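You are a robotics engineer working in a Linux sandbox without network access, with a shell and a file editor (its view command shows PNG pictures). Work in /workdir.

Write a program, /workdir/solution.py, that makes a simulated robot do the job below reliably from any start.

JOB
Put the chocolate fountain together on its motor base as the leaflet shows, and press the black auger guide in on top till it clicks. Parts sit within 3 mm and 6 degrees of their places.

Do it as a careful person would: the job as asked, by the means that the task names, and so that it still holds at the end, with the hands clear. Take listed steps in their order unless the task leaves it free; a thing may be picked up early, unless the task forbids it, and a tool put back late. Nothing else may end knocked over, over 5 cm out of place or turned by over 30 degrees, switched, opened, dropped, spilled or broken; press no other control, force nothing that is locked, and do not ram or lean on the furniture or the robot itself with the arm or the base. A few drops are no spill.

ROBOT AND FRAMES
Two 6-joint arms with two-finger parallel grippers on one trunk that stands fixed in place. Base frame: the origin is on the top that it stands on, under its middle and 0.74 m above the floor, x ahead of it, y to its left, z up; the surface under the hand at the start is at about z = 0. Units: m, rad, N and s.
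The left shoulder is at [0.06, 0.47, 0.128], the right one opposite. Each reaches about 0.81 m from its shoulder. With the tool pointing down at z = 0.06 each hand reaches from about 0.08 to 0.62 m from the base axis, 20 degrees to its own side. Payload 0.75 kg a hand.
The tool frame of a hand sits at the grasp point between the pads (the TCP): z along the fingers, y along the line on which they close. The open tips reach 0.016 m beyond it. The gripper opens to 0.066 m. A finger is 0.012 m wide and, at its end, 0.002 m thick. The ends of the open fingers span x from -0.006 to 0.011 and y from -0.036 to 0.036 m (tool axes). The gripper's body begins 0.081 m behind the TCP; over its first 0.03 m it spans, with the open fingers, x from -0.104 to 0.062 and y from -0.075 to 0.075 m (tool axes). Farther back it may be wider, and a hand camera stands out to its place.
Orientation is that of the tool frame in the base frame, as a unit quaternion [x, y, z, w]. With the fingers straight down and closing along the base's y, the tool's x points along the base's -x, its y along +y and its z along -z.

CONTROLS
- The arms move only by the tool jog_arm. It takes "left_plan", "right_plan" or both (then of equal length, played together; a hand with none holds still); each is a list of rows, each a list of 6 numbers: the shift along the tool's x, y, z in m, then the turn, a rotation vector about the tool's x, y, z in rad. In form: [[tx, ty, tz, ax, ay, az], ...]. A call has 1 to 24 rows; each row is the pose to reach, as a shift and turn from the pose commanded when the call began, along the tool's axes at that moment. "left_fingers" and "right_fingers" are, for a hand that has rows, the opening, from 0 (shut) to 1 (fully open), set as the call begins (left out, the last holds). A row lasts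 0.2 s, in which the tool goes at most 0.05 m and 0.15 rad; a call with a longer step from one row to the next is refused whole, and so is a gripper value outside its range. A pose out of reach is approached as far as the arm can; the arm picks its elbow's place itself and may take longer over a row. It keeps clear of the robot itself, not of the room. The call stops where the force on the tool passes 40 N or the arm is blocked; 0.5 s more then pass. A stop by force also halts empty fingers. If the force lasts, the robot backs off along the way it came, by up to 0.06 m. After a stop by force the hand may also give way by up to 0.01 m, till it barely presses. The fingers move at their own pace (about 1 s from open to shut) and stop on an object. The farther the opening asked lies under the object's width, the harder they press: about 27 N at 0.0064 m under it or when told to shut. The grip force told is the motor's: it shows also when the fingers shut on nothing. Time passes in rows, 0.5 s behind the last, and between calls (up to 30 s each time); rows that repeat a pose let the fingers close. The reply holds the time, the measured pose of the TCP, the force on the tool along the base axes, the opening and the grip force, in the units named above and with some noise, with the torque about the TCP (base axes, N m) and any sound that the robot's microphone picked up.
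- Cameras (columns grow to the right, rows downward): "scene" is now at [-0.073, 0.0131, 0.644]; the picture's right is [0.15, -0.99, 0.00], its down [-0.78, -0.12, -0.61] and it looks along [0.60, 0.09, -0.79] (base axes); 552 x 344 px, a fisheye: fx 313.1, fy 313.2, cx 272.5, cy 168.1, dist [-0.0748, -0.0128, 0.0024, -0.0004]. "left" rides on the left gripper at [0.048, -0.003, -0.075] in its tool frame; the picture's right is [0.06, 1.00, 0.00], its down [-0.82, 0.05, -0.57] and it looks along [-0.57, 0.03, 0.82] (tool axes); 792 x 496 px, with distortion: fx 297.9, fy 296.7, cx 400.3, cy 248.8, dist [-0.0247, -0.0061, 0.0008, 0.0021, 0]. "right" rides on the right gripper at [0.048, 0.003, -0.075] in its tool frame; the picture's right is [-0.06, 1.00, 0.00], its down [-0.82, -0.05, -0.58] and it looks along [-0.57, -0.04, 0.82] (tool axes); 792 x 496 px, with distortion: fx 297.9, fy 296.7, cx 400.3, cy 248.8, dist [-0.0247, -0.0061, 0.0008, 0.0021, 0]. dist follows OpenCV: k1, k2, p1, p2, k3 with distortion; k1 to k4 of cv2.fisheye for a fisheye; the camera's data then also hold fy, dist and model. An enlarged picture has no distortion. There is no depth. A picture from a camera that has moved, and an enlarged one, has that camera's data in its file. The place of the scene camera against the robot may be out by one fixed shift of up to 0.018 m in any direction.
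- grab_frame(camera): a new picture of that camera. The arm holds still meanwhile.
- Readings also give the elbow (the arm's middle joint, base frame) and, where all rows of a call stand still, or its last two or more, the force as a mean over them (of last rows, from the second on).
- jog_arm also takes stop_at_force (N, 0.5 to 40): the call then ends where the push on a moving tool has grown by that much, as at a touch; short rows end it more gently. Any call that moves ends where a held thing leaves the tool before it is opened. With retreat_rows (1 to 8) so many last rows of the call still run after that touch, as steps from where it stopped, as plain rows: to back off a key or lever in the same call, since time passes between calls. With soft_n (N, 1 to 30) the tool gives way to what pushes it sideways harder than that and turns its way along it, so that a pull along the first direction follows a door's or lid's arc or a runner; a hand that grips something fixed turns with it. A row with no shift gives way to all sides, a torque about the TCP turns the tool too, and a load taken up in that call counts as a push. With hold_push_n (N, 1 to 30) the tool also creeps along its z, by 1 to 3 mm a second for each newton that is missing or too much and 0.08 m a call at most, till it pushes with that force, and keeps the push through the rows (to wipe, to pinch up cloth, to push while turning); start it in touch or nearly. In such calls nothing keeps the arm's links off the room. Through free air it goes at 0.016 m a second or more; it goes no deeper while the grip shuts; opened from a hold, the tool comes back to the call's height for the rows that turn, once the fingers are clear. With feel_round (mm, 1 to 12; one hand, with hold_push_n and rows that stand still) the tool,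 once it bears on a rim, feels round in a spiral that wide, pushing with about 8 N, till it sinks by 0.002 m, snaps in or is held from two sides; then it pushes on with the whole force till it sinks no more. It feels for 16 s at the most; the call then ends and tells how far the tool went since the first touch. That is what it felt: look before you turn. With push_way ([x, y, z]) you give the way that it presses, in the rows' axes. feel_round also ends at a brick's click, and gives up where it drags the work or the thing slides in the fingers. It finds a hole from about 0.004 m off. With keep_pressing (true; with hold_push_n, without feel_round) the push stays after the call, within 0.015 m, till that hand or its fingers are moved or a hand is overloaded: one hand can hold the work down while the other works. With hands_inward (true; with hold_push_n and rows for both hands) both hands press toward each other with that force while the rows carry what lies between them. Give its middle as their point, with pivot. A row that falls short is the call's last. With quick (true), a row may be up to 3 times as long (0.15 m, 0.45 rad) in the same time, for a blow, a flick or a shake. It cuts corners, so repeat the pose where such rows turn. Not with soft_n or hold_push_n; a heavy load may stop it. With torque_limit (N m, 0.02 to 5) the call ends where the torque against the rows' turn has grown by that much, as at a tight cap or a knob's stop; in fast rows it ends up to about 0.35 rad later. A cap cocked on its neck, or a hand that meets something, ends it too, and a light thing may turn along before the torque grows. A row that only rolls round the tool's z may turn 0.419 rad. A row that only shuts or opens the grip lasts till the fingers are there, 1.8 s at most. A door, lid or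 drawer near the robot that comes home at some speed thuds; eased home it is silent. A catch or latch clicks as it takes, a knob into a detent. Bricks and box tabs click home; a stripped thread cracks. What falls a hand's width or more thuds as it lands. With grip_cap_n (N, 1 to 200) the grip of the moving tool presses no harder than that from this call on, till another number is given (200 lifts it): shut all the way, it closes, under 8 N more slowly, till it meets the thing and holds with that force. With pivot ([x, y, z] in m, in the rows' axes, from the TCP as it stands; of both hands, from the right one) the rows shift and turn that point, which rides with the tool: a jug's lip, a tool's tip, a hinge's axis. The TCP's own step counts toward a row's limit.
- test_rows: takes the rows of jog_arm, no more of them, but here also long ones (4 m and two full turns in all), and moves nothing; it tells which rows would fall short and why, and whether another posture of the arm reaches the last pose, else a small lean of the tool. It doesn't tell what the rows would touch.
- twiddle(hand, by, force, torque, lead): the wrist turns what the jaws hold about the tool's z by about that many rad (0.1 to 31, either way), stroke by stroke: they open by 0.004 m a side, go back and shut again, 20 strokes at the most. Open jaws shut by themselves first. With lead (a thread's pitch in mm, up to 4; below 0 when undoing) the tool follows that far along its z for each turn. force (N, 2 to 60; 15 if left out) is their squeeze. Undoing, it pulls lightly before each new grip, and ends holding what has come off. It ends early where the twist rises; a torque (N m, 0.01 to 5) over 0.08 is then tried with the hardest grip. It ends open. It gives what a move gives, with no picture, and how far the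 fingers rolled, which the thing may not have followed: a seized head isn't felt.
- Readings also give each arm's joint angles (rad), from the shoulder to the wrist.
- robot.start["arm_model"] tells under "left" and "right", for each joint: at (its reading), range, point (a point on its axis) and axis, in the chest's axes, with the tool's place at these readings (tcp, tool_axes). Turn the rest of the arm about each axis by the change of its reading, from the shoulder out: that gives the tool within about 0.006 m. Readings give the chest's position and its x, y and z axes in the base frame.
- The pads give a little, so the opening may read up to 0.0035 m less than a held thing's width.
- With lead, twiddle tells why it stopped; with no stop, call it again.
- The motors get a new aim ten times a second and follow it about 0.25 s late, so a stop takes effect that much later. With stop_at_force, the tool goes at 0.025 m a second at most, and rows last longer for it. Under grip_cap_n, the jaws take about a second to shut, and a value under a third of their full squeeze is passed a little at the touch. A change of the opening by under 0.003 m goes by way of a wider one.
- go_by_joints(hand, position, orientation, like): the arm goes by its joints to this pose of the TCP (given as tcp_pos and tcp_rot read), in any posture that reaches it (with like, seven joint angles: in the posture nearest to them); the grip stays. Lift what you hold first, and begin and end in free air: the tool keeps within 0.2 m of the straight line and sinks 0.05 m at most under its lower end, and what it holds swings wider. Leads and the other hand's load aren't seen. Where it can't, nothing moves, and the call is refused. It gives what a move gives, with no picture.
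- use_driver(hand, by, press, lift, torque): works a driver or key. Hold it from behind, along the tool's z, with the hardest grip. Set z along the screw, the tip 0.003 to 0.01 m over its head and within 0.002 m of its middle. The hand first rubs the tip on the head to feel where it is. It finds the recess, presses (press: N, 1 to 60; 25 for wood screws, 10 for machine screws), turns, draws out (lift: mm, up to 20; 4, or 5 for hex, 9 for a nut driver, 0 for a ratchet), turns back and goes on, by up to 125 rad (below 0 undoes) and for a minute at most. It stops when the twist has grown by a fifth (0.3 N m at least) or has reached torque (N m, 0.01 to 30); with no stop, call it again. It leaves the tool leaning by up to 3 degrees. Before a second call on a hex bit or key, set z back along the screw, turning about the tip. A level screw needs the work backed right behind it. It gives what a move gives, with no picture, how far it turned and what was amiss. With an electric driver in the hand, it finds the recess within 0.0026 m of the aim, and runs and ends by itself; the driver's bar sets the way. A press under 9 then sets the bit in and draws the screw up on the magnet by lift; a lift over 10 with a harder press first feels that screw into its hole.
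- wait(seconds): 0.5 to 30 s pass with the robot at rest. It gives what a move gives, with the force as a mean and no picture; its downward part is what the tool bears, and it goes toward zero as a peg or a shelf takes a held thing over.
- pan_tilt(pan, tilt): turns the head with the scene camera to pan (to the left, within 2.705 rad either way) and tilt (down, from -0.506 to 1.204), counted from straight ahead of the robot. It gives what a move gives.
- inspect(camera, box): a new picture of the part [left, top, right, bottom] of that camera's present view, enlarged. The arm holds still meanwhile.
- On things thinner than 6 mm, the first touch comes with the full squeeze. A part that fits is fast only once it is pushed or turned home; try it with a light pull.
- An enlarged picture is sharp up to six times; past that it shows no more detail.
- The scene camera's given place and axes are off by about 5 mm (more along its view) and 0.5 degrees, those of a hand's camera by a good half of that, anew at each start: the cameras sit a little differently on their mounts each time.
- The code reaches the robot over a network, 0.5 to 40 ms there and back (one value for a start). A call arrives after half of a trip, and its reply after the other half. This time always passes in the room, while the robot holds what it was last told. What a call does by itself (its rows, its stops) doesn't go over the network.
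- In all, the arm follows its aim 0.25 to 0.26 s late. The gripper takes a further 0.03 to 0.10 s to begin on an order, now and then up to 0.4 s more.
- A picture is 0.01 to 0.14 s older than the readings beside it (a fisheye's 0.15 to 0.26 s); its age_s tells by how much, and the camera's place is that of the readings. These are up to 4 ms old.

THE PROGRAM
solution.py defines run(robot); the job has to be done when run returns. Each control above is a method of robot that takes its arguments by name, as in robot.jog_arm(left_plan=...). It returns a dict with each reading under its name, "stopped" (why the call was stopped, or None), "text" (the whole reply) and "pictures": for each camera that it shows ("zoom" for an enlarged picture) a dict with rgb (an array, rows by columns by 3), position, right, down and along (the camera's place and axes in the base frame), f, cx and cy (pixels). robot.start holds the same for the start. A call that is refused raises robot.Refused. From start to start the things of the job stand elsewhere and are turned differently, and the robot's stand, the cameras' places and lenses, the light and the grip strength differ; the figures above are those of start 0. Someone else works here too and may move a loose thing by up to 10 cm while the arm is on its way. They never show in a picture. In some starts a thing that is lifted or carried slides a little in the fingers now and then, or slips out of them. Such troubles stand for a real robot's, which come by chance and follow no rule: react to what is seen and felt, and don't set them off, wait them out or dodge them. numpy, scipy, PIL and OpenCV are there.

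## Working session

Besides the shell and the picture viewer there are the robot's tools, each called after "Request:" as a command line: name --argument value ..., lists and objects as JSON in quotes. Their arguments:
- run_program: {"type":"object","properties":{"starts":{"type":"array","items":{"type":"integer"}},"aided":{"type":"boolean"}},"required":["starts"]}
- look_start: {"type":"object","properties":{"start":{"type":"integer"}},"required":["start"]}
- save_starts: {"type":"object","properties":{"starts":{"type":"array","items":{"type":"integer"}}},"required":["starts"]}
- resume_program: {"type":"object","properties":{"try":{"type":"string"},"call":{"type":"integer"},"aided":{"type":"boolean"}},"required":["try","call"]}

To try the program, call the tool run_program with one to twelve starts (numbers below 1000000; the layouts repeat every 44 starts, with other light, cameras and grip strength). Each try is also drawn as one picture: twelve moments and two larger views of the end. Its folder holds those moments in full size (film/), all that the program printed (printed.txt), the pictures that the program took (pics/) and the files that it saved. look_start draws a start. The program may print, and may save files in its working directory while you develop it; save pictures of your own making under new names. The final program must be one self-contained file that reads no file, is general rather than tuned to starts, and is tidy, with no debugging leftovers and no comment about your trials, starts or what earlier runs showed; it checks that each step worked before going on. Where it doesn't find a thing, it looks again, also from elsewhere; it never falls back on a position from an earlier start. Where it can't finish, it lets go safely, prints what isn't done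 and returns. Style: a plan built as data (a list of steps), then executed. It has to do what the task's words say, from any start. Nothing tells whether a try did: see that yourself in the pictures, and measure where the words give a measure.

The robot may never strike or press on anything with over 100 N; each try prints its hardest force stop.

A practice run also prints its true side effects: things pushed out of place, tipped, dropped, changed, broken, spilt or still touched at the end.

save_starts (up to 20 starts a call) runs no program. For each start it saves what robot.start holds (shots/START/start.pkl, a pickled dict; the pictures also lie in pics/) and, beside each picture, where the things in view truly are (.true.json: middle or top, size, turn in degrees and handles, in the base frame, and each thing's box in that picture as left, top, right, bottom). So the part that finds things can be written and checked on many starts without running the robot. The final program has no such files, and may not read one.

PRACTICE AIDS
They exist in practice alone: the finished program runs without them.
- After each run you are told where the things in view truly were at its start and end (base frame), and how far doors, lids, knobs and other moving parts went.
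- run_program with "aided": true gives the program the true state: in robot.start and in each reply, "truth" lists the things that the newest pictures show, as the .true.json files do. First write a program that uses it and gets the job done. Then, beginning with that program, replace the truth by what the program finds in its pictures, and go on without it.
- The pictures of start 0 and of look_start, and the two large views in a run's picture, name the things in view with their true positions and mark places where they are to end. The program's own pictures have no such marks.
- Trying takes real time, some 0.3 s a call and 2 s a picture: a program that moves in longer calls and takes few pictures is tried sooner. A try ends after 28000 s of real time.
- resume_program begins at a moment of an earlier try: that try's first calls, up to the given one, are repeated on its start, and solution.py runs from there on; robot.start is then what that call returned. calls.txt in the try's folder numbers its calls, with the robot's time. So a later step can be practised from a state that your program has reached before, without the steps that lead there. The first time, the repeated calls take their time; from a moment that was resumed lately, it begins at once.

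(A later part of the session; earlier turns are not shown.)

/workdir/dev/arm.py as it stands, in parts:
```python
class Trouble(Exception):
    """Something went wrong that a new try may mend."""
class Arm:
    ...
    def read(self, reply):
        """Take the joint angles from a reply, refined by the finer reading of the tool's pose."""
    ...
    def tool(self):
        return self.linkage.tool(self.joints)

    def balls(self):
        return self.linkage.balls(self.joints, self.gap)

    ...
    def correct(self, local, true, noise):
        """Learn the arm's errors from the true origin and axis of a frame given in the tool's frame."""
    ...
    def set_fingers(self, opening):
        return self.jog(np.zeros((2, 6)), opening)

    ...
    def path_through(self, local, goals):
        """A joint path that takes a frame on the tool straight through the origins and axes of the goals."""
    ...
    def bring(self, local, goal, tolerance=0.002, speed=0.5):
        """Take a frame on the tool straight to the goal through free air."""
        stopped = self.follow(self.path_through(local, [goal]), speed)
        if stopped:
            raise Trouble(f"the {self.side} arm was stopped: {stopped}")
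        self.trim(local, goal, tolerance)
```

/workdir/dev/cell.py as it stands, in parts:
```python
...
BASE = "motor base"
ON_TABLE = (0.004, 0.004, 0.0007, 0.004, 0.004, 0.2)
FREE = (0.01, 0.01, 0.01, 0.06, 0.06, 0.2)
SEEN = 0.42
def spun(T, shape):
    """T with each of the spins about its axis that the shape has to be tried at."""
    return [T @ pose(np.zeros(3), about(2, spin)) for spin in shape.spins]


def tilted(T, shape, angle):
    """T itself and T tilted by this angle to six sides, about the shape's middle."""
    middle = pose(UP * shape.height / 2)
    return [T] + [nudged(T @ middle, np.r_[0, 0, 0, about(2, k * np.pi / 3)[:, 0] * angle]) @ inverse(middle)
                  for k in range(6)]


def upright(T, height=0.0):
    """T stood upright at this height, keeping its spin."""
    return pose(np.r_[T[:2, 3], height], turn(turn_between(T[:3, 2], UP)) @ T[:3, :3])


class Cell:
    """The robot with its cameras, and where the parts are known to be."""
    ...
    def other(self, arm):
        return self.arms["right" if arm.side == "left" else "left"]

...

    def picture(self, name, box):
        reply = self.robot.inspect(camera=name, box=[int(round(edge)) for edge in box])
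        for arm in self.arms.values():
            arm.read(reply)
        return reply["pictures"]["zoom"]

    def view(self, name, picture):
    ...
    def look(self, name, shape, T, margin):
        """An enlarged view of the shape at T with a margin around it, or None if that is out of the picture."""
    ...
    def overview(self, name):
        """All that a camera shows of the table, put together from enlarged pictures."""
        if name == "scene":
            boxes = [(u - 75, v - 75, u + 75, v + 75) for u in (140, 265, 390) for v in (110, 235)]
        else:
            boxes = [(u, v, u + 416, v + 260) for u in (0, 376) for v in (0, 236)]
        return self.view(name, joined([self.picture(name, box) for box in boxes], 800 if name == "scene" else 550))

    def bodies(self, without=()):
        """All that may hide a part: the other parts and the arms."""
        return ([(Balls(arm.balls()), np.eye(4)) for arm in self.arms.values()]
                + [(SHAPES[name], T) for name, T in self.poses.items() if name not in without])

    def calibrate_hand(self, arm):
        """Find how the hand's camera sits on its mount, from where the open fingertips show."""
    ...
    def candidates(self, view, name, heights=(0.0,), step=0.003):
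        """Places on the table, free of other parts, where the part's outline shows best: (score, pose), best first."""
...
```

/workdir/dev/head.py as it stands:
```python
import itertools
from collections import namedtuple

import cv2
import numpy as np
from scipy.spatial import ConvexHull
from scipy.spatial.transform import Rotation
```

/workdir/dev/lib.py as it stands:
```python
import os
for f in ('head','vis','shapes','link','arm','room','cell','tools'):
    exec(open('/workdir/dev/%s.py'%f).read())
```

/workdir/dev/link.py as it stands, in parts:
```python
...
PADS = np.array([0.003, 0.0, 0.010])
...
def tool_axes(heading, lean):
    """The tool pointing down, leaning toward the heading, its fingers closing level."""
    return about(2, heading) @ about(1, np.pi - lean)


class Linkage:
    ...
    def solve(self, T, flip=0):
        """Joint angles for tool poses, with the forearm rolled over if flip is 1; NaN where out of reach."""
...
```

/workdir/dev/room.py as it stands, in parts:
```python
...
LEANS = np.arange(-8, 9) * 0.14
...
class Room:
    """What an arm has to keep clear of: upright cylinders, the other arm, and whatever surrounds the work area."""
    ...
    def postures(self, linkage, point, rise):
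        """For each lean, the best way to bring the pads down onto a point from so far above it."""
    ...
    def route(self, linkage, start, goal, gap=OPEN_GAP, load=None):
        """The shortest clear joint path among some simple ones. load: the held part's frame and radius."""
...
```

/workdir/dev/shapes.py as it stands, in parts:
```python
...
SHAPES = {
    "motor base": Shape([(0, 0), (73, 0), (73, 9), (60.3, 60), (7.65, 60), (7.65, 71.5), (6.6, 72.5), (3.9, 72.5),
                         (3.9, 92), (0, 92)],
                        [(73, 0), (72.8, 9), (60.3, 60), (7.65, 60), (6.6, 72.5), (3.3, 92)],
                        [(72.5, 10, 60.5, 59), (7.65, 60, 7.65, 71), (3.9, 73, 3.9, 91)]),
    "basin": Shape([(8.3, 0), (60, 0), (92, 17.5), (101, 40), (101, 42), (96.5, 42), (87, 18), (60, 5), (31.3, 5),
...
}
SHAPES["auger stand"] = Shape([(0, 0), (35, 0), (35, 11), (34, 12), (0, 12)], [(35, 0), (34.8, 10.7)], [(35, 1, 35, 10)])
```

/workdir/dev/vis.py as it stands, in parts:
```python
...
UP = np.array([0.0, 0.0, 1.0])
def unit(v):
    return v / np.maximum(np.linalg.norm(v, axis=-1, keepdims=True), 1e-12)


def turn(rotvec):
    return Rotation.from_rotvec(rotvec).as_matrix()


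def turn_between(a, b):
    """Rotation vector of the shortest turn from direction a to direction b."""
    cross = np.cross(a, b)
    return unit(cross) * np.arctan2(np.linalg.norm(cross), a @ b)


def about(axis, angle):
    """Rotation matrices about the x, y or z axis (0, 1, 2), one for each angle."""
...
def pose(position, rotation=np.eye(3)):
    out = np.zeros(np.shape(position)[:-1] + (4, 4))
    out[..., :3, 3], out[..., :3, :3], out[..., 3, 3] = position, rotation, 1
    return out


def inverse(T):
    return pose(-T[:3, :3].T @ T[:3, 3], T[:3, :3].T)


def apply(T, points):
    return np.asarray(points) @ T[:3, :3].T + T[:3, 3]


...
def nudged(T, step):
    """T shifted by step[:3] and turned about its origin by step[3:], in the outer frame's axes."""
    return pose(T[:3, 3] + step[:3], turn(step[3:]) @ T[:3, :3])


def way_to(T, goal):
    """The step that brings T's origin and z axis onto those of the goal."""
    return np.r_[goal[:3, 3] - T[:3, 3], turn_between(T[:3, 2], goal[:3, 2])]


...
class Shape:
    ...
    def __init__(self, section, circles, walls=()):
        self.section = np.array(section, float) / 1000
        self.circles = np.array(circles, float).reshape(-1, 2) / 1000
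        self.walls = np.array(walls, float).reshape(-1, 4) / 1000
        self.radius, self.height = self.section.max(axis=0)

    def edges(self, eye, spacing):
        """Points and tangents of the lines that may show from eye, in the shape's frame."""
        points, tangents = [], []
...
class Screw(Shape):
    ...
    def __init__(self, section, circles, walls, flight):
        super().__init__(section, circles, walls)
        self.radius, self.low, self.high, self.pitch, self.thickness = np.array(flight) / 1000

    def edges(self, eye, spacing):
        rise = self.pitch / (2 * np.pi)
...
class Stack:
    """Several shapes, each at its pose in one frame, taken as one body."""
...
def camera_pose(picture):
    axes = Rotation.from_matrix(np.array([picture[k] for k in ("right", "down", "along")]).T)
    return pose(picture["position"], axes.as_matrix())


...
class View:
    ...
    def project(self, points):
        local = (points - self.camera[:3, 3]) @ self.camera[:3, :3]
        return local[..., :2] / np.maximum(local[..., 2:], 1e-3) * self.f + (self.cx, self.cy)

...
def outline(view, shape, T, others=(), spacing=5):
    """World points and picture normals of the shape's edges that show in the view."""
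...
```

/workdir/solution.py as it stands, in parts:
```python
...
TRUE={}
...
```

```bash
cd /workdir; cat >> dev/cell.py <<'E'

    def confirm(self, name, camera, T, half):
        """Look closely for a part that should stand near T, and note its pose if it is there."""
        shape, low = SHAPES[name], SHAPES["auger stand"].height * (name == "auger")
        view = self.look(camera, shape, upright(T, low), half + 0.005)
        if view is None:
            return False
        starts = spun(upright(T, low), shape)
        fit = seek([view], shape, starts, (half, half, 0), ON_TABLE[:2] + (0.002,) + ON_TABLE[3:], self.bodies([name]))
        if fit.score < SEEN or fit.count < 25:
            return False
        self.poses[name] = upright(fit.pose, low)
        return True

    def find(self, name, views):
        """Search the whole table for a part: with the scene camera, then with those on the hands."""
        self.poses.pop(name, None)
        if name == "auger":
            return "auger stand" in self.poses and self.confirm(name, "scene", self.poses["auger stand"], 0.005)
        for camera in ("scene", "left", "right"):
            if camera not in views:
                views[camera] = self.overview(camera)
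            for score, T in self.candidates(views[camera], name)[:1]:
                if score > 0.57 and self.confirm(name, camera, T, 0.008):
                    return True
        return False

    def level_scene(self, view):
        """Correct the scene camera's height and tilt by the two widest parts, which stand on the table."""
        for name in ("basin", BASE):
            found = self.candidates(view, name, (-0.016, 0.0, 0.016), 0.005)
            close = found and self.look("scene", SHAPES[name], found[0][1], 0.012)
            if close:
                fit = seek([close], SHAPES[name], [found[0][1]], (0.012,) * 3, (0.02,) * 6, self.bodies([name]))
                if fit.score > SEEN:
                    self.poses[name] = fit.pose
        if self.poses:
            mean = np.mean(list(self.poses.values()), axis=0)
            table = pose(mean[:3, 3], turn(turn_between(UP, unit(mean[:3, 2]))))
            self.fixes["scene"] = upright(table) @ inverse(table)
            view.camera = self.fixes["scene"] @ view.camera
            self.poses = {name: upright(self.fixes["scene"] @ T) for name, T in self.poses.items()}

    def survey(self):
        """Find all parts, and fence in the area in which they stand."""
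        self.scene = camera_pose(self.picture("scene", (0, 0, 200, 200)))
        views = {"scene": self.overview("scene")}
        self.level_scene(views["scene"])
        for name in sorted(SHAPES, key=lambda name: -SHAPES[name].radius):
            if name not in self.poses:
                self.find(name, views)
        self.fence_in()

    def fence_in(self):
        ring = about(2, np.arange(16) * np.pi / 8)[:, :2, 0]
        rims = [T[:2, 3] + ring * SHAPES[name].radius for name, T in self.poses.items()]
        if rims:
            self.fence = ConvexHull(np.vstack(rims)).equations

    def room(self, arm, without=(), extra=()):
        """The room for an arm's moves, leaving out the parts named."""
        cylinders = [(*self.scene[:2, 3], 0.04, 0.8), (*self.scene[:2, 3], 0.06, 0.04), *extra]
        for x, y, _ in (each.nominal.shoulder for each in self.arms.values()):
            cylinders += [(x, y, 0.115, 0.025), (x, y, 0.08, 0.085), (x, y, 0.05, 0.16)]
        for name, T in self.poses.items():
            if name not in without:
                cylinders += [(*T[:2, 3], radius, T[2, 3] + top) for radius, top in SHAPES[name].hull]
        return Room(cylinders, self.fence, self.other(arm).balls())

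    def tower_body(self, host):
        """The host part with all that has been put on after it, in the host's frame."""
        names = [name for name in self.tower[self.tower.index(host):] if name != "auger" or "column" not in self.tower]
        return names, Stack([(SHAPES[name], inverse(self.poses[host]) @ self.poses[name]) for name in names])

    def follow_tower(self, host):
        """Note where the tower stands now, as the scene camera sees it."""
        (names, body), T = self.tower_body(host), self.poses[host]
        view = self.look("scene", body, T, 0.012)
        fit = seek([view], body, [T], (0.007, 0.007, 0), (0.003, 0.003, 0.0003, 0.004, 0.004, 1e-4), self.bodies(names))
        if fit.score < SEEN:
            raise Trouble("the tower isn't where it was")
        for name in self.tower:
            self.poses[name] = fit.pose @ inverse(T) @ self.poses[name]

    def train_on_tower(self, arm, host):
        """Correct a watching hand's camera so that it sees the tower where the scene camera does."""
        (names, body), T = self.tower_body(host), self.poses[host]
        self.fixes[arm.side] = np.eye(4)
        others = self.bodies(names)
        view = self.look(arm.side, body, T, 0.045)
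        fit = seek([view], body, tilted(T, body, 0.05), (0.04,) * 3, FREE[:5] + (1e-4,), others)
        if fit.score < 0.3:
            raise Trouble(f"the {arm.side} hand's camera doesn't see the tower")
        arm.correct(inverse(arm.tool) @ fit.pose, T, (0.002, 0.002, 0.002, 0.004, 0.004))
        view = self.look(arm.side, body, T, 0.012)
        fit = seek([view], body, [T], (0.008,) * 3, FREE[:5] + (1e-4,), others)
        self.fixes[arm.side] = nudged(fit.pose, way_to(fit.pose, T)) @ inverse(fit.pose)
E
python3 - <<'E'
s=open('/workdir/dev/vis.py').read()
s=s.replace('''        self.radius, self.height = self.section.max(axis=0)

    def edges''','''        self.radius, self.height = self.section.max(axis=0)
        self.hull = [(r, z) for r, z in self.section if (self.section >= (r, z)).all(axis=1).sum() == 1]

    def edges''')
s=s.replace('''np.array(flight) / 1000
''','''np.array(flight) / 1000
        self.hull = [(self.radius, self.high), (0.005, self.height)]
''')
open('/workdir/dev/vis.py','w').write(s)
E
cat > dev/job.py <<'E'


# ---------------------------------------------------------------- the job

# seat: the part's height on its host. grip: the height at which it is held. lean: how far the hand may lean with it.
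# gates: heights above the seat at which the part is lined up before it goes on, each with the part that it meets there.
Step = namedtuple("Step", "part host seat grip lean gates")
PLAN = [
    Step("basin", BASE, 0.060, 0.0125, 0.45, [(0.037, BASE), (0.016, BASE)]),
    Step("auger", BASE, 0.0725, 0.1345, 1.15, [(0.024, BASE)]),
    Step("column", "basin", 0.005, 0.122, 1.15, [(0.154, "auger"), (0.016, "basin")]),
    Step("large tier", "column", 0.0414, 0.0285, 0.85, [(0.058, "column"), (0.030, "column")]),
    Step("medium tier", "column", 0.0675, 0.0285, 0.85, [(0.030, "column")]),
    Step("small tier", "column", 0.0934, 0.0285, 0.85, [(0.028, "column")]),
    Step("crown", "column", 0.134, 0.0155, 0.85, [(0.018, "column")]),
    Step("auger guide", "column", 0.140, 0.026, 0.6, [(0.014, "column")]),
]
Move = namedtuple("Move", "cost arm start end lift drop")


def raised(T, height):
    return pose(T[:3, 3] + UP * height, T[:3, :3])


class Job:
    def __init__(self, robot):
        self.robot = robot
        self.cell = Cell(robot)

    def travel(self, arm, goal, room, load=None):
        path = room.route(arm.linkage, arm.joints, goal, arm.gap, load)
        if path is None:
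            raise Trouble(f"no clear way for the {arm.side} arm")
        self.cell.fixes[arm.side] = np.eye(4)
        stopped = arm.follow(path)
        if stopped:
            raise Trouble(f"the {arm.side} arm was stopped: {stopped}")

    def stand_by(self, arm, point, extra=()):
        """Draw the arm back to its own side, with its camera looking at a point."""
        wrist = arm.linkage.shoulder + (0.25, 0, 0.32)
        way = np.asarray(point) - wrist
        lean = np.clip(np.arctan2(np.hypot(*way[:2]) - 0.03, -way[2] - 0.135) - 0.55, 0.2, 0.85)
        R = tool_axes(np.arctan2(way[1], way[0]), lean)
        goal = arm.linkage.solve(pose(wrist + R[:, 2] * arm.linkage.hand, R))
        if abs(goal - arm.joints).max() > 0.12:
            self.travel(arm, goal, self.cell.room(arm, extra=extra))

    def withdraw(self):
        """Both arms stand by, looking at the tower."""
        for arm in sorted(self.cell.arms.values(), key=lambda arm: arm.tool[2, 3]):
            self.stand_by(arm, raised(self.cell.poses[BASE], 0.16)[:3, 3])

    def prepare(self):
        cell = self.cell
        for arm in cell.arms.values():
            self.stand_by(arm, (0.27, 0.0, 0.05), extra=[(0.25, 0.0, 0.45, 0.16)])
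        self.robot.pan_tilt(pan=0.0, tilt=1.0)
        for arm in cell.arms.values():
            cell.calibrate_hand(arm)
        cell.survey()

    def clear_height(self, name, T):
        """How far above T a part has to be to clear all that stands near."""
        tops = [where[2, 3] + top for other, where in self.cell.poses.items() if other != name
                for radius, top in SHAPES[other].hull
                if np.linalg.norm(where[:2, 3] - T[:2, 3]) < radius + SHAPES[name].radius + 0.035]
        return max(max(tops, default=0.0) - T[2, 3] + 0.03, 0.06)

    def moves(self, step, start, end):
        """The ways in which one arm can take the part from one pose to another, best first."""
        lift, drop = self.clear_height(step.part, start), self.clear_height(step.part, end)
        lift = max(lift, SHAPES[step.part].height - step.grip + 0.05)
        found = []
        for arm in self.cell.arms.values():
            room = self.cell.room(arm, [step.part])
            take = room.postures(arm.linkage, raised(start, step.grip)[:3, 3], lift)
            put = room.postures(arm.linkage, raised(end, step.grip)[:3, 3], drop)
            costs = take.cost + put.cost + (LEANS - 0.2) ** 2 + np.where(abs(LEANS) > step.lean, np.inf, 0)
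            found += [Move(cost, arm, a, b, lift, drop) for cost, a, b in zip(costs, take.joints, put.joints)
                      if np.isfinite(cost)]
        return sorted(found, key=lambda move: move.cost)

    def look_before_grip(self, arm, name, half):
        """See the part from the hand that is about to take it; the arm learns its errors from that."""
        cell, shape, T = self.cell, SHAPES[name], self.cell.poses[name]
        view = cell.look(arm.side, shape, T, half + 0.005)
        starts = tilted(T, shape, 0.05) if half > 0.01 else [T]
        fit = seek([view], shape, starts, (half,) * 3, FREE, cell.bodies([name]))
        if fit.score < SEEN:
            raise Trouble(f"the {name} isn't where it was")
        local = inverse(arm.tool) @ fit.pose
        arm.correct(local, T, (0.003, 0.003, 0.0007, 0.004, 0.004))
        cell.poses[name] = arm.tool @ local

    def pick(self, step, move):
        """Take the part and lift it clear. Gives its frame in the tool's frame."""
        cell, arm, name = self.cell, move.arm, step.part
        self.travel(arm, move.start, cell.room(arm))
        R = arm.linkage.tool(move.start)[:3, :3]
        grip = pose(PADS - R.T @ UP * step.grip, R.T)
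        self.look_before_grip(arm, name, 0.028)
        for height in (SHAPES[name].height - step.grip + 0.014, 0.0):
            for _ in range(3):
                arm.bring(grip, raised(cell.poses[name], height), 0.0006, 0.35)
                self.look_before_grip(arm, name, 0.007)
                if np.linalg.norm(way_to(arm.tool @ grip, raised(cell.poses[name], height))[:3]) < 0.0015:
                    break
        grip = inverse(arm.tool) @ cell.poses[name]
        arm.set_fingers(0.0)
        arm.bring(grip, raised(cell.poses[name], move.lift), 0.003, 0.35)
        return self.check_grip(arm, name, grip)

    def check_grip(self, arm, name, grip):
        """See from the hand's own camera how the part sits in the fingers."""
        cell, shape = self.cell, SHAPES[name]
        T = arm.tool @ grip
        view = cell.look(arm.side, shape, T, 0.012)
        fit = seek([view], shape, tilted(T, shape, 0.05), (0.007,) * 3, FREE, cell.bodies([name]))
        if fit.score < 0.3:
            raise Trouble(f"the {name} isn't in the hand")
        cell.poses[name] = fit.pose
        return inverse(arm.tool) @ fit.pose

    def sight(self, arm, name, grip, half):
        """See the held part with the scene camera and the other hand's. Gives its frame in the tool's frame anew."""
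        cell, shape = self.cell, SHAPES[name]
        T = arm.tool @ grip
        views = [cell.look(camera, shape, T, half + 0.005) for camera in ("scene", cell.other(arm).side)]
        starts = tilted(T, shape, 0.04) if half > 0.01 else [T]
        fit = seek([view for view in views if view], shape, starts, (half,) * 3, FREE, cell.bodies([name]))
        if fit.score < 0.3:
            raise Trouble(f"the {name} doesn't show in the hand")
        arm.correct(grip, fit.pose, (0.001, 0.001, 0.001, 0.01, 0.01))
        cell.poses[name] = fit.pose
        return inverse(arm.tool) @ fit.pose

    def goal(self, step, height, guide=None):
        """The part's pose so far above its seat, on the axis of the part that guides it there."""
        T = self.cell.poses[step.host] @ pose(UP * (step.seat + height))
        line = self.cell.poses[guide or step.host]
        return pose(apply(line, UP * apply(inverse(line), T[:3, 3])), T[:3, :3])

    def line_up(self, arm, name, grip, goal, tolerance):
        for _ in range(4):
            arm.bring(grip, goal, tolerance / 2, 0.35)
            grip = self.sight(arm, name, grip, 0.005)
            miss = way_to(arm.tool @ grip, goal)
            if np.linalg.norm(miss[:2]) < tolerance and abs(miss[2]) < 0.002 and np.linalg.norm(miss[3:]) < 0.012:
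                break
        return grip

    def seat(self, step, arm, grip, drop):
        name = step.part
        grip = self.sight(arm, name, grip, 0.018)
        arm.bring(grip, self.goal(step, drop))
        for height, guide in step.gates:
            grip = self.line_up(arm, name, grip, self.goal(step, height, guide), 0.0005)
            arm.follow(arm.path_through(grip, [self.goal(step, height - 0.011, guide)]), 0.06)
            grip = self.sight(arm, name, grip, 0.006)
        arm.follow(arm.path_through(grip, [self.goal(step, -0.003)]), 0.1)
        return self.sight(arm, name, grip, 0.006)

    def let_go(self, step, arm, grip):
        arm.set_fingers(1.0)
        T = arm.tool @ grip
        arm.bring(grip, raised(T, max(self.clear_height(step.part, T) - step.grip, 0) + 0.05), 0.01)

    def fit_part(self, step):
        cell = self.cell
        self.withdraw()
        cell.follow_tower(step.host)
        moves = self.moves(step, cell.poses[step.part], self.goal(step, 0.0))
        if not moves:
            raise Trouble("out of reach")
        move = moves[0]
        arm = move.arm
        cell.train_on_tower(cell.other(arm), step.host)
        grip = self.pick(step, move)
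        self.travel(arm, move.end, cell.room(arm, [step.part]), (grip, SHAPES[step.part].radius))
        grip = self.seat(step, arm, grip, move.drop)
        self.let_go(step, arm, grip)
        self.withdraw()
        self.inspect(step, cell.other(arm))
        cell.tower.append(step.part)

    def inspect(self, step, watcher):
        cell, name = self.cell, step.part
        shape, T = SHAPES[name], cell.poses[name]
        views = [cell.look(camera, shape, T, 0.012) for camera in ("scene", watcher.side)]
        fit = seek(views, shape, [T], (0.007,) * 3, FREE, cell.bodies([name]))
        cell.poses[name] = fit.pose


def run(robot):
    job = Job(robot)
    job.prepare()
    for step in PLAN:
        job.fit_part(step)
E
cat > dev/hook.py <<'E'


# ================================================================ DEBUG (not in the final program)
import pickle, os, sys, time, traceback
DBG = dict(n=0, calls=0, job=None, step=None, t0=time.time())
def fm(v, k=1e3, d=1): return "[" + " ".join(f"{x*k:.{d}f}" for x in np.ravel(v)) + "]"
_log = open("dbg.txt", "w")
def say(*a): print(f"c{DBG['calls']}", *a, file=_log, flush=True)
def _overlay(view, shape, T, others):
    im = cv2.cvtColor(np.uint8(view.rgb), cv2.COLOR_RGB2BGR)
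    for u in view.project(outline(view, shape, T, others, 7)[0]): cv2.circle(im, tuple(int(x) for x in np.round(u * 16)), 14, (0, 0, 255), -1, cv2.LINE_AA, 4)
    return im
_seek = seek
def seek(views, shape, starts, half, sigma, others=()):
    t = time.process_time(); fit = _seek(views, shape, starts, half, sigma, others); DBG['n'] += 1
    name = next((k for k, s in SHAPES.items() if s is shape), type(shape).__name__); who = sys._getframe(1).f_code.co_name
    txt = f"#{DBG['n']} {who} {name} score {fit.score:.2f} n{fit.count} moved {fm(way_to(starts[0], fit.pose)[:5])} sd {fm(np.sqrt(np.diag(fit.spread))[:5])} {time.process_time()-t:.1f}s"
    job, step = DBG['job'], DBG['step']
    if step and name == step.part and who not in ('look_before_grip', 'check_grip', 'confirm'):
        txt += " SEAT " + fm(-way_to(fit.pose, job.goal(step, 0.0))[:5], d=2)
    say(txt); os.makedirs("dbg", exist_ok=True)
    for k, v in enumerate(views): cv2.imwrite(f"dbg/{DBG['n']:03d}_{k}.jpg", _overlay(v, shape, fit.pose, others))
    if KEEP:
        pickle.dump(dict(name=name, who=who, pics=[(cv2.imencode('.png', np.uint8(v.rgb))[1], v.f, v.cx, v.cy, v.camera) for v in views], starts=starts, half=half, sigma=sigma, pose=fit.pose, score=fit.score,
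                         others=[(next((k for k, s in SHAPES.items() if s is o), None) or o.balls, T) for o, T in others]), open(f"dbg/{DBG['n']:03d}.pkl", "wb"))
    return fit
class Counted:
    def __init__(s, robot): s.robot = robot; s.start = robot.start; s.Refused = robot.Refused
    def __getattr__(s, name):
        def call(**k):
            r = getattr(s.robot, name)(**k); DBG['calls'] += 1; DBG['last'] = r
            if r.get('stopped'): say("STOPPED", name, r['stopped'])
            for line in r['text'].split('\n'):
                if any(w in line.lower() for w in ('sound', 'click', 'thud', 'heard', 'felt')): say("TEXT", line[:300])
            return r
        return call
def _wrap(cls, name, after):
    old = getattr(cls, name)
    def new(self, *a, **k):
        c = DBG['calls']; r = old(self, *a, **k); after(self, r, DBG['calls'] - c, *a, **k); return r
    setattr(cls, name, new)
_wrap(Arm, 'trim', lambda s, r, n, local, goal, tol: n and say("  trim", n, fm(way_to(s.tool @ local, goal)[:5]), "slack", fm(s.slack[:3])))
_wrap(Arm, 'follow', lambda s, r, n, path, *a, **k: (sys._getframe(2).f_code.co_name != 'trim' or TRIMS) and say("  follow", s.side, sys._getframe(2).f_code.co_name, "miss", fm(way_to(s.tool, s.linkage.tool(path[-1]))[:5]), "F", fm(s.force, 1), "gap", fm(s.gap)))
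_wrap(Arm, 'set_fingers', lambda s, r, n, o: say("  fingers", o, "gap", fm(s.gap)))
_wrap(Job, 'moves', lambda s, r, n, *a, **k: r and say("moves", a[0].part, f"{r[0].cost:.2f}", r[0].arm.side, fm(r[0].start, 1, 2), fm(r[0].end, 1, 2), fm([r[0].lift, r[0].drop])))
def _dump(job, tag):
    st = dict(arms={h: {k: v for k, v in a.__dict__.items() if k not in ('robot', 'nominal', 'linkage')} | dict(shoulder=a.linkage.shoulder) for h, a in job.cell.arms.items()},
              cell={k: v for k, v in job.cell.__dict__.items() if k not in ('robot', 'arms')}, job={k: v for k, v in job.__dict__.items() if k not in ('robot', 'cell')},
              start=job.robot.start, dbg=dict(n=DBG['n'], calls=DBG['calls']), done=tag)
    pickle.dump(st, open(f"state_{DBG['calls']}.pkl", "wb")); say("=====", tag, f"state_{DBG['calls']} real {time.time()-DBG['t0']:.0f}s cpu {time.process_time():.0f}s", {h: fm(a.offsets, d=0) for h, a in job.cell.arms.items()})
_fit_part = Job.fit_part
def fit_part(self, step):
    if step.part in self.cell.tower: return True
    if STOP == step.part: raise SystemExit
    DBG['step'] = step; _dump(self, step.part); return _fit_part(self, step)
Job.fit_part = fit_part
_init, _prepare = Job.__init__, Job.prepare
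def init(self, robot):
    robot = Counted(robot); st = None
    if RESUME: st = pickle.load(open(RESUME, 'rb')); now = robot.start; robot.start = st['start']
    _init(self, robot); DBG['job'] = self
    if st:
        self.cell.__dict__.update(st['cell']); self.__dict__.update(st['job']); DBG.update(st['dbg'])
        for h, a in self.cell.arms.items(): a.linkage.shoulder = st['arms'][h].pop('shoulder'); a.__dict__.update(st['arms'][h])
Job.__init__ = init
Job.prepare = lambda self: None if RESUME else _prepare(self)
_run = run
def run(robot):
    try: _run(robot)
    except SystemExit: pass
    except Exception: say(traceback.format_exc()); print(traceback.format_exc()[-300:])
    say("END", f"real {time.time()-DBG['t0']:.0f}s")
E
cat > build.sh <<'E'
#!/bin/bash
# ./build.sh final | ./build.sh ['RESUME="..."; STOP="..."']
cd /workdir/dev; cat head.py vis.py shapes.py link.py arm.py room.py cell.py job.py > ../solution.py
if [ "$1" != final ]; then echo -e "\nRESUME = STOP = None; KEEP = True; TRIMS = False\n$1" >> ../solution.py; cat hook.py >> ../solution.py; [ -n "$2" ] && cat $2 >> ../solution.py; fi; python3 -m py_compile ../solution.py
E
chmod +x build.sh; sed -i "s/'cell'/'cell','job'/" dev/lib.py
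cat > dev/feas.py <<'E'
exec(open('/workdir/dev/lib.py').read())
import json,time,glob
class R: pass
def layout(n):
    tr={}
    for f in glob.glob('/workdir/shots/%d/pics/*.true.json'%n): tr.update({t['name']:t for t in json.load(open(f))['things']})
    tr.setdefault('auger stand',tr['auger'])
    r=R(); r.start=pickle.load(open('/workdir/shots/%d/start.pkl'%n,'rb')); job=Job(r); c=job.cell
    for name in SHAPES: c.poses[name]=pose(np.r_[tr[TRUE.get(name,name)]['centre'][:2],0.012*(name=='auger')])
    c.fence_in()
    for a in c.arms.values():
        def follow(path,*x,a=a,**k): a.q=path[-1]
        a.follow=follow
    return job,c
if __name__=='__main__':
  for n in range(30):
    job,c=layout(n); out=[]; t=time.time()
    try:
        for a in c.arms.values(): job.stand_by(a,(0.27,0,0.05),extra=[(0.25, 0.0, 0.45, 0.16)])
    except Trouble as e: out.append(str(e))
    for step in PLAN:
        try: job.withdraw()
        except Trouble as e: out.append('W!')
        M=job.moves(step,c.poses[step.part],job.goal(step,0))
        if M:
            m=M[0]; T=m.arm.linkage.tool(m.start); grip=pose(PADS-T[:3,:3].T@UP*step.grip,T[:3,:3].T)
            p1=c.room(m.arm).route(m.arm.linkage,m.arm.joints,m.start); p2=c.room(m.arm,[step.part]).route(m.arm.linkage,m.start,m.end,.04,(grip,SHAPES[step.part].radius)); m.arm.q=m.end
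            out.append('%s%.1f/%+.0f%s%s'%(m.arm.side[0].upper(),m.cost,np.degrees(np.arctan2(-T[2,0],-T[2,2]))*-1*-1,'' if p1 else ' a!','' if p2 else ' b!'))
        else: out.append('---')
        c.poses[step.part]=job.goal(step,0); c.tower.append(step.part)
    print('%2d'%n,' '.join('%-13s'%o for o in out),'%.1fs'%(time.time()-t))
E
python3 dev/feas.py
```

```text
 0 L0.4/+8       L0.6/-24      L0.0/+16      R1.7/+48      L0.3/+16      L0.2/+24      L0.2/+8       L1.3/+24      2.9s
 1 L0.4/+8       L0.6/-24      L0.0/+16      L1.0/+40      L0.4/+8       L0.4/+32      L0.2/+8       L1.2/-32      3.1s
 2 L0.4/+8       R0.7/+56      L0.2/+32      R0.9/+48      R0.6/+40      R1.8/+40      L0.4/+32      L0.6/+16      2.5s
 3 L0.4/+8       R0.4/+48      L0.1/+24      R0.3/+32      R0.0/+24      R0.2/+16      L0.5/+24      R0.1/+24      3.0s
 4 L0.4/+8       R0.2/+32      R0.3/+40      R0.4/+32      R0.1/+24      R0.1/+24      L0.4/+24      L0.1/+24      2.7s
 5 L0.4/+8       R0.7/+56      L0.3/+24      R0.5/+32      R0.1/+32      R1.2/+24      L0.3/+24      L0.1/+32      2.9s
 6 L0.4/+8       L1.2/+32      R0.4/+48      R0.4/+32      L0.0/+16      L0.0/+16      L0.3/+8       L1.1/+24 b!   4.1s
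 7 L0.4/+8       L1.1/+24      R0.1/+24      R0.5/+32      R0.0/+8       R0.7/-24      R0.8/-8       R0.1/+8       3.6s
 8 L0.5/+0       L1.0/-40      L0.7/+0       R1.7/+48      L1.0/+24      L0.5/-8       L1.2/+32      L0.2/-8       3.0s
 9 L0.4/+8       L1.0/+40      R0.6/+48      R0.3/+32      L0.0/+8       L0.2/+16      R0.3/+16      L0.0/+8       3.5s
10 L0.4/+8       L0.9/-24      L1.3/-40      R1.3/+48      L0.0/+8       R2.2/+48      L0.3/-8       L0.7/+16      2.9s
11 L0.4/+8       L1.0/-32      L0.0/+24      R1.0/+48      R1.5/+48      R2.1/+48      L0.4/+16      L0.1/+0       3.0s
12 L0.4/+8       L1.2/-24      R0.2/+32      R0.4/+32      R0.0/+16      R0.0/+16      R0.6/+8       L0.1/+24      2.7s
13 L0.4/+8       L0.8/+32      L0.1/+24      R1.0/+40      L0.0/+16      L1.5/+48      L0.6/+32      L0.1/-8       2.7s
14 L0.4/+8       L0.5/+24      L0.1/+8       ---           L0.4/+8       L1.9/+48      L0.2/+8       L0.0/+8       2.8s
15 L0.4/+8       L0.7/+32      L0.1/+16      L1.4/+48      R0.3/+40      L0.0/+16      R1.3/+40      L1.2/+16      2.8s
16 L0.4/+8       L0.7/+32      R0.4/+48      R0.5/+32      R0.3/+32      R1.5/+32      L0.4/+24      R0.6/+32      2.5s
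17 L0.4/+8       L0.8/-16      R0.4/+40      R0.9/+16      R0.0/+24      R0.6/+16      L1.0/+16      L0.0/+16      2.8s
18 L0.4/+8       L0.1/+24      R0.4/+40      R0.3/+32      R0.5/+32      R0.1/+16      L0.2/+16      L0.3/+16      3.1s
19 L0.4/+8       L1.1/-32      L1.8/-48      R0.5/+32      R0.3/+32      L0.6/+48      R0.6/+32      L0.3/+8       3.2s
20 L0.4/+8       L1.1/+32      R0.2/+32 b!   R0.5/+32      R0.0/+16      L0.2/+32      R0.5/+8       L0.4/+24      4.2s
21 L0.4/+8       L0.7/-16      L0.0/+24      R0.4/+32      R0.2/+32      R1.3/+32      L0.5/+16      R0.3/+32      3.0s
22 L0.4/+8       L0.4/+24      L1.1/+24      L1.1/+48      R1.7/+48      L0.0/+16      L0.3/+8       L0.8/+24      2.8s
23 L0.4/+8       L1.0/-32      L0.0/+16      R0.8/+32      R0.1/+32      L1.3/+48      L0.4/+8       R0.3/+32      3.0s
24 L0.4/+8       L0.7/+40      L0.7/+16      R1.5/+48      R1.4/+48      L0.7/+48      L0.2/+8       ---           3.1s
25 L0.4/+8       L0.3/-16      L1.1/-32 b!   R1.7/+48      L0.1/+16      L0.4/+24      L0.2/+8       L0.6/-16      3.7s
26 L0.4/+8       L0.5/+24      L0.4/+24      R0.3/+32      L0.0/+24      R0.7/+16      L0.2/+8       L0.2/+16      3.3s
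27 L0.4/+8       R0.7/+56      L0.1/+32      R0.9/+24      R0.1/+24      R1.5/+32      R0.3/+24      L0.6/+24      3.0s
28 L0.4/+8       R0.7/+56      R0.3/+40      R0.4/+32      R0.1/+24      R1.0/+24      L0.3/+24      R0.8/+32      2.7s
29 L0.4/+8       R0.5/+48      L0.2/+32      R0.4/+32      R0.1/+32      R1.4/+32      L0.4/+24      R0.3/+32      2.7s
```

```bash
cd /workdir; ./build.sh 'TRIMS=True; STOP="column"'
```

```text
(no output)
```

Request:
run_program --starts '[3]' --aided true

```text
start 3: the program ran to its end; ended at 11 s after 4 calls; force stops 0; side effects: none; picture: runs/010_start3/film.png
truly, at the start (base frame, m): fountain motor base middle [0.223, 0.036, 0.046], turned 176.0 degrees; fountain basin middle [0.383, 0.26, 0.021], turned -87.0 degrees; auger middle [0.164, 0.197, 0.083], turned -112.0 degrees; fountain column middle [0.381, 0.01, 0.074], turned -124.0 degrees; large tier middle [0.497, -0.316, 0.017], turned -11.0 degrees; medium tier middle [0.413, -0.122, 0.017], turned -94.0 degrees; small tier middle [0.272, -0.251, 0.017], turned 114.0 degrees; crown middle [0.041, -0.138, 0.011], turned 175.0 degrees; auger guide middle [0.269, -0.122, 0.017], turned -78.0 degrees; purple tea tin middle [0.345, -0.44, 0.03], turned -65.0 degrees; green tea tin middle [0.435, -0.44, 0.03], turned -92.0 degrees; auger stand middle [0.164, 0.197, 0.015], turned -112.0 degrees; red tea tin middle [0.345, -0.525, 0.03], turned -74.0 degrees; yellow tea tin middle [0.435, -0.525, 0.03], turned -101.0 degrees; leaflet middle [0.619, 0.01, 0.133], turned -90.0 degrees; tea scoop middle [0.245, -0.53, 0.009], turned -90.0 degrees
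truly, at the end (base frame, m): fountain motor base middle [0.223, 0.036, 0.046], turned 176.0 degrees; fountain basin middle [0.383, 0.26, 0.021], turned -87.0 degrees; auger middle [0.164, 0.197, 0.083], turned -112.0 degrees; fountain column middle [0.381, 0.01, 0.074], turned -124.0 degrees; large tier middle [0.497, -0.316, 0.017], turned -11.0 degrees; medium tier middle [0.413, -0.122, 0.017], turned -94.0 degrees; small tier middle [0.272, -0.251, 0.017], turned 114.0 degrees; crown middle [0.041, -0.138, 0.011], turned 175.0 degrees; auger guide middle [0.269, -0.122, 0.017], turned -78.0 degrees; purple tea tin middle [0.345, -0.44, 0.03], turned -65.0 degrees; green tea tin middle [0.435, -0.44, 0.03], turned -92.0 degrees; red tea tin middle [0.345, -0.525, 0.03], turned -74.0 degrees; tea scoop middle [0.245, -0.53, 0.009], turned -90.0 degrees; yellow tea tin middle [0.435, -0.525, 0.03], turned -101.0 degrees; blue tea tin middle [0.345, -0.61, 0.03], turned -83.0 degrees; auger stand middle [0.164, 0.197, 0.015], turned -112.0 degrees
e "solution.py", line 552, in read
    q = reading("joint angles")[JOINTS] * self.nominal.signs
        ~~~~~~~^^^^^^^^^^^^^^^^
  File "solution.py", line 550, in reading
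    return np.array(reply[f"{self.side}_{name}"])
                    ~~~~~^^^^^^^^^^^^^^^^^^^^^^^
KeyError: 'left_joint angles'
```

```bash
cd /workdir; cat > /tmp/x.py <<'E'
def run(robot):
    for r in (robot.inspect(camera='left',box=[100,100,300,300]),robot.wait(seconds=0.5),robot.jog_arm(left_plan=[[0]*6]*2),robot.pan_tilt(pan=0,tilt=1)):
        print([k for k in r if 'right' not in k])
    print(robot.jog_arm(left_plan=[[0]*6]*2,left_fingers=0)['text'])
E
cp /tmp/x.py solution.py
```

```text
(no output)
```

Request:
resume_program --try "010_start3" --call 1

```text
start 3: the program ran to its end; ended at 10 s after 5 calls; force stops 0; side effects: none; picture: runs/011_start3/film.png
truly, at the start (base frame, m): fountain motor base middle [0.223, 0.036, 0.046], turned 176.0 degrees; fountain basin middle [0.383, 0.26, 0.021], turned -87.0 degrees; auger middle [0.164, 0.197, 0.083], turned -112.0 degrees; fountain column middle [0.381, 0.01, 0.074], turned -124.0 degrees; large tier middle [0.497, -0.316, 0.017], turned -11.0 degrees; medium tier middle [0.413, -0.122, 0.017], turned -94.0 degrees; small tier middle [0.272, -0.251, 0.017], turned 114.0 degrees; crown middle [0.041, -0.138, 0.011], turned 175.0 degrees; auger guide middle [0.269, -0.122, 0.017], turned -78.0 degrees; purple tea tin middle [0.345, -0.44, 0.03], turned -65.0 degrees; green tea tin middle [0.435, -0.44, 0.03], turned -92.0 degrees; auger stand middle [0.164, 0.197, 0.015], turned -112.0 degrees; red tea tin middle [0.345, -0.525, 0.03], turned -74.0 degrees; yellow tea tin middle [0.435, -0.525, 0.03], turned -101.0 degrees; leaflet middle [0.619, 0.01, 0.133], turned -90.0 degrees; tea scoop middle [0.245, -0.53, 0.009], turned -90.0 degrees
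truly, at the end (base frame, m): fountain motor base middle [0.223, 0.036, 0.046], turned 176.0 degrees; fountain basin middle [0.383, 0.26, 0.021], turned -87.0 degrees; auger middle [0.164, 0.197, 0.083], turned -112.0 degrees; fountain column middle [0.381, 0.01, 0.074], turned -124.0 degrees; large tier middle [0.497, -0.316, 0.017], turned -11.0 degrees; medium tier middle [0.413, -0.122, 0.017], turned -94.0 degrees; small tier middle [0.272, -0.251, 0.017], turned 114.0 degrees; crown middle [0.041, -0.138, 0.011], turned 175.0 degrees; auger guide middle [0.269, -0.122, 0.017], turned -78.0 degrees; purple tea tin middle [0.345, -0.44, 0.03], turned -65.0 degrees; green tea tin middle [0.435, -0.44, 0.03], turned -92.0 degrees; red tea tin middle [0.345, -0.525, 0.03], turned -74.0 degrees; yellow tea tin middle [0.435, -0.525, 0.03], turned -101.0 degrees; auger stand middle [0.164, 0.197, 0.015], turned -112.0 degrees; tea scoop middle [0.245, -0.53, 0.009], turned -90.0 degrees; blue tea tin middle [0.345, -0.61, 0.03], turned -83.0 degrees
['stopped', 'text', '2.36 times; it has an f, cx and cy of its own', 'pictures']
['stopped', 'text', 'time', 'left_tcp_pos', 'left_tcp_rot', 'left_ft_force', 'left_mean force', 'left_torque', 'left_finger_gap', 'left_gripper_force', 'left_joint angles', 'left_elbow', 'chest position', 'chest axes', 'head pan, tilt', 'pictures']
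['stopped', 'text', 'time', 'left_tcp_pos', 'left_tcp_rot', 'left_ft_force', 'left_mean force', 'left_torque', 'left_finger_gap', 'left_gripper_force', 'left_joint angles', 'left_elbow', "left joints allow a turn about the tool's z of", 'chest position', 'chest axes', 'head pan, tilt', 'pictures']
['stopped', 'text', 'time', 'left_tcp_pos', 'left_tcp_rot', 'left_ft_force', 'left_torque', 'left_finger_gap', 'left_gripper_force', 'left_joint angles', 'left_elbow', 'chest position', 'chest axes', 'head pan, tilt', 'pictures']
time: 9.8
left_tcp_pos: [0.3011, 0.3797, 0.2706]
left_tcp_rot: [0.713, 0.655, -0.183, 0.169]
left_ft_force: [5.0, 0.1, 3.8]
left_mean force: [4.91, -0.28, 3.46]
left_torque: [0.1, 0.11, -0.01]
left_finger_gap: 0.0
left_gripper_force: 24.0
left_joint angles: [-0.023, -0.363, 0.0, 1.881, 0.504, 1.667, -1.642]
left_elbow: [0.0091, 0.469, 0.4299]
right_tcp_pos: [0.3859, -0.2809, 0.2324]
right_tcp_rot: [-0.002, 1.0, -0.005, -0.009]
right_ft_force: [1.8, 1.1, 0.5]
right_mean force: [2.03, 1.06, 1.18]
right_torque: [-0.02, 0.06, 0.0]
right_finger_gap: 0.066
right_gripper_force: 0.0
right_joint angles: [0.525, 0.072, 0.0, 1.468, 0.0, 1.621, 0.52]
right_elbow: [0.13, -0.429, 0.423]
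left joints allow a turn about the tool's z of: [1.396, -4.712]
chest position: [-0.0001, -0.0, 0.1279]
chest axes: [[1.0, 0.0, 0.0], [0.0, 1.0, 0.0], [0.0, 0.0, 1.0]]
head pan, tilt: [-0.002, 0.998]
```

```bash
cd /workdir; python3 - <<'E'
s=open('/workdir/dev/cell.py').read()
s=s.replace('''    def picture(self, name, box):
        reply = self.robot.inspect(camera=name, box=[int(round(edge)) for edge in box])
        for arm in self.arms.values():
            arm.read(reply)
        return reply["pictures"]["zoom"]
''','''    def settle(self):
        reply = self.robot.wait(seconds=0.5)
        for arm in self.arms.values():
            arm.read(reply)

    def picture(self, name, box):
        return self.robot.inspect(camera=name, box=[int(round(edge)) for edge in box])["pictures"]["zoom"]
''')
s=s.replace('''        self.fixes[arm.side] = np.eye(4)
        others''','''        self.fixes[arm.side] = np.eye(4)
        self.settle()
        others''')
open('/workdir/dev/cell.py','w').write(s)
s=open('/workdir/dev/job.py').read()
s=s.replace('''        view = cell.look(arm.side, shape, T, half + 0.005)
''','''        cell.settle()
        view = cell.look(arm.side, shape, T, half + 0.005)
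''')
s=s.replace('''        cell, shape = self.cell, SHAPES[name]
        T = arm.tool @ grip
''','''        cell, shape = self.cell, SHAPES[name]
        cell.settle()
        T = arm.tool @ grip
''')
open('/workdir/dev/job.py','w').write(s)
s=open('/workdir/dev/hook.py').read()
s=s.replace("def _dump(",'''_settle = Cell.settle
def settle(self):
    b = {h: a.tool for h, a in self.arms.items()}; _settle(self)
    d = {h: way_to(b[h], a.tool)[:3] for h, a in self.arms.items()}
    if max(abs(x).max() for x in d.values()) > 0.00025: say("  creep", *[fm(x) for x in d.values()])
Cell.settle = settle
def _dump(''')
open('/workdir/dev/hook.py','w').write(s)
E
./build.sh 'TRIMS=True; STOP="column"'
```

```text
(no output)
```

Request:
run_program --starts '[3]' --aided true

```text
start 3: the program ran to its end; ended at 58 s after 68 calls; force stops 5, the hardest at 45 N; side effects: none; picture: runs/012_start3/film.png
truly, at the start (base frame, m): fountain motor base middle [0.223, 0.036, 0.046], turned 176.0 degrees; fountain basin middle [0.383, 0.26, 0.021], turned -87.0 degrees; auger middle [0.164, 0.197, 0.083], turned -112.0 degrees; fountain column middle [0.381, 0.01, 0.074], turned -124.0 degrees; large tier middle [0.497, -0.316, 0.017], turned -11.0 degrees; medium tier middle [0.413, -0.122, 0.017], turned -94.0 degrees; small tier middle [0.272, -0.251, 0.017], turned 114.0 degrees; crown middle [0.041, -0.138, 0.011], turned 175.0 degrees; auger guide middle [0.269, -0.122, 0.017], turned -78.0 degrees; purple tea tin middle [0.345, -0.44, 0.03], turned -65.0 degrees; green tea tin middle [0.435, -0.44, 0.03], turned -92.0 degrees; auger stand middle [0.164, 0.197, 0.015], turned -112.0 degrees; red tea tin middle [0.345, -0.525, 0.03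], turned -74.0 degrees; yellow tea tin middle [0.435, -0.525, 0.03], turned -101.0 degrees; leaflet middle [0.619, 0.01, 0.133], turned -90.0 degrees; tea scoop middle [0.245, -0.53, 0.009], turned -90.0 degrees
truly, at the end (base frame, m): fountain motor base middle [0.223, 0.036, 0.046], turned 176.0 degrees; fountain basin middle [0.384, 0.259, 0.021], turned -87.0 degrees; auger middle [0.164, 0.197, 0.083], turned -112.0 degrees; fountain column middle [0.381, 0.01, 0.074], turned -124.0 degrees; large tier middle [0.497, -0.316, 0.017], turned -11.0 degrees; medium tier middle [0.413, -0.122, 0.017], turned -94.0 degrees; small tier middle [0.272, -0.251, 0.017], turned 114.0 degrees; crown middle [0.041, -0.138, 0.011], turned 175.0 degrees; auger guide middle [0.269, -0.122, 0.017], turned -78.0 degrees; auger stand middle [0.164, 0.197, 0.015], turned -112.0 degrees; purple tea tin middle [0.345, -0.44, 0.03], turned -65.0 degrees; green tea tin middle [0.435, -0.44, 0.03], turned -92.0 degrees; red tea tin middle [0.345, -0.525, 0.03], turned -74.0 degrees; leaflet middle [0.619, 0.01, 0.133], turned -90.0 degrees; tea scoop middle [0.245, -0.53, 0.009], turned -90.0 degrees; yellow tea tin middle [0.435, -0.525, 0.03], turned -101.0 degrees
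tion.py", line 663, in bring
    raise Trouble(f"the {self.side} arm was stopped: {stopped}")
<run_path>.Trouble: the left arm was stopped: stopped in row 2 (left hand): the force on the tool passed its limit at 45 N (the readings are from after the stop); the commanded pose is now the measured one
```

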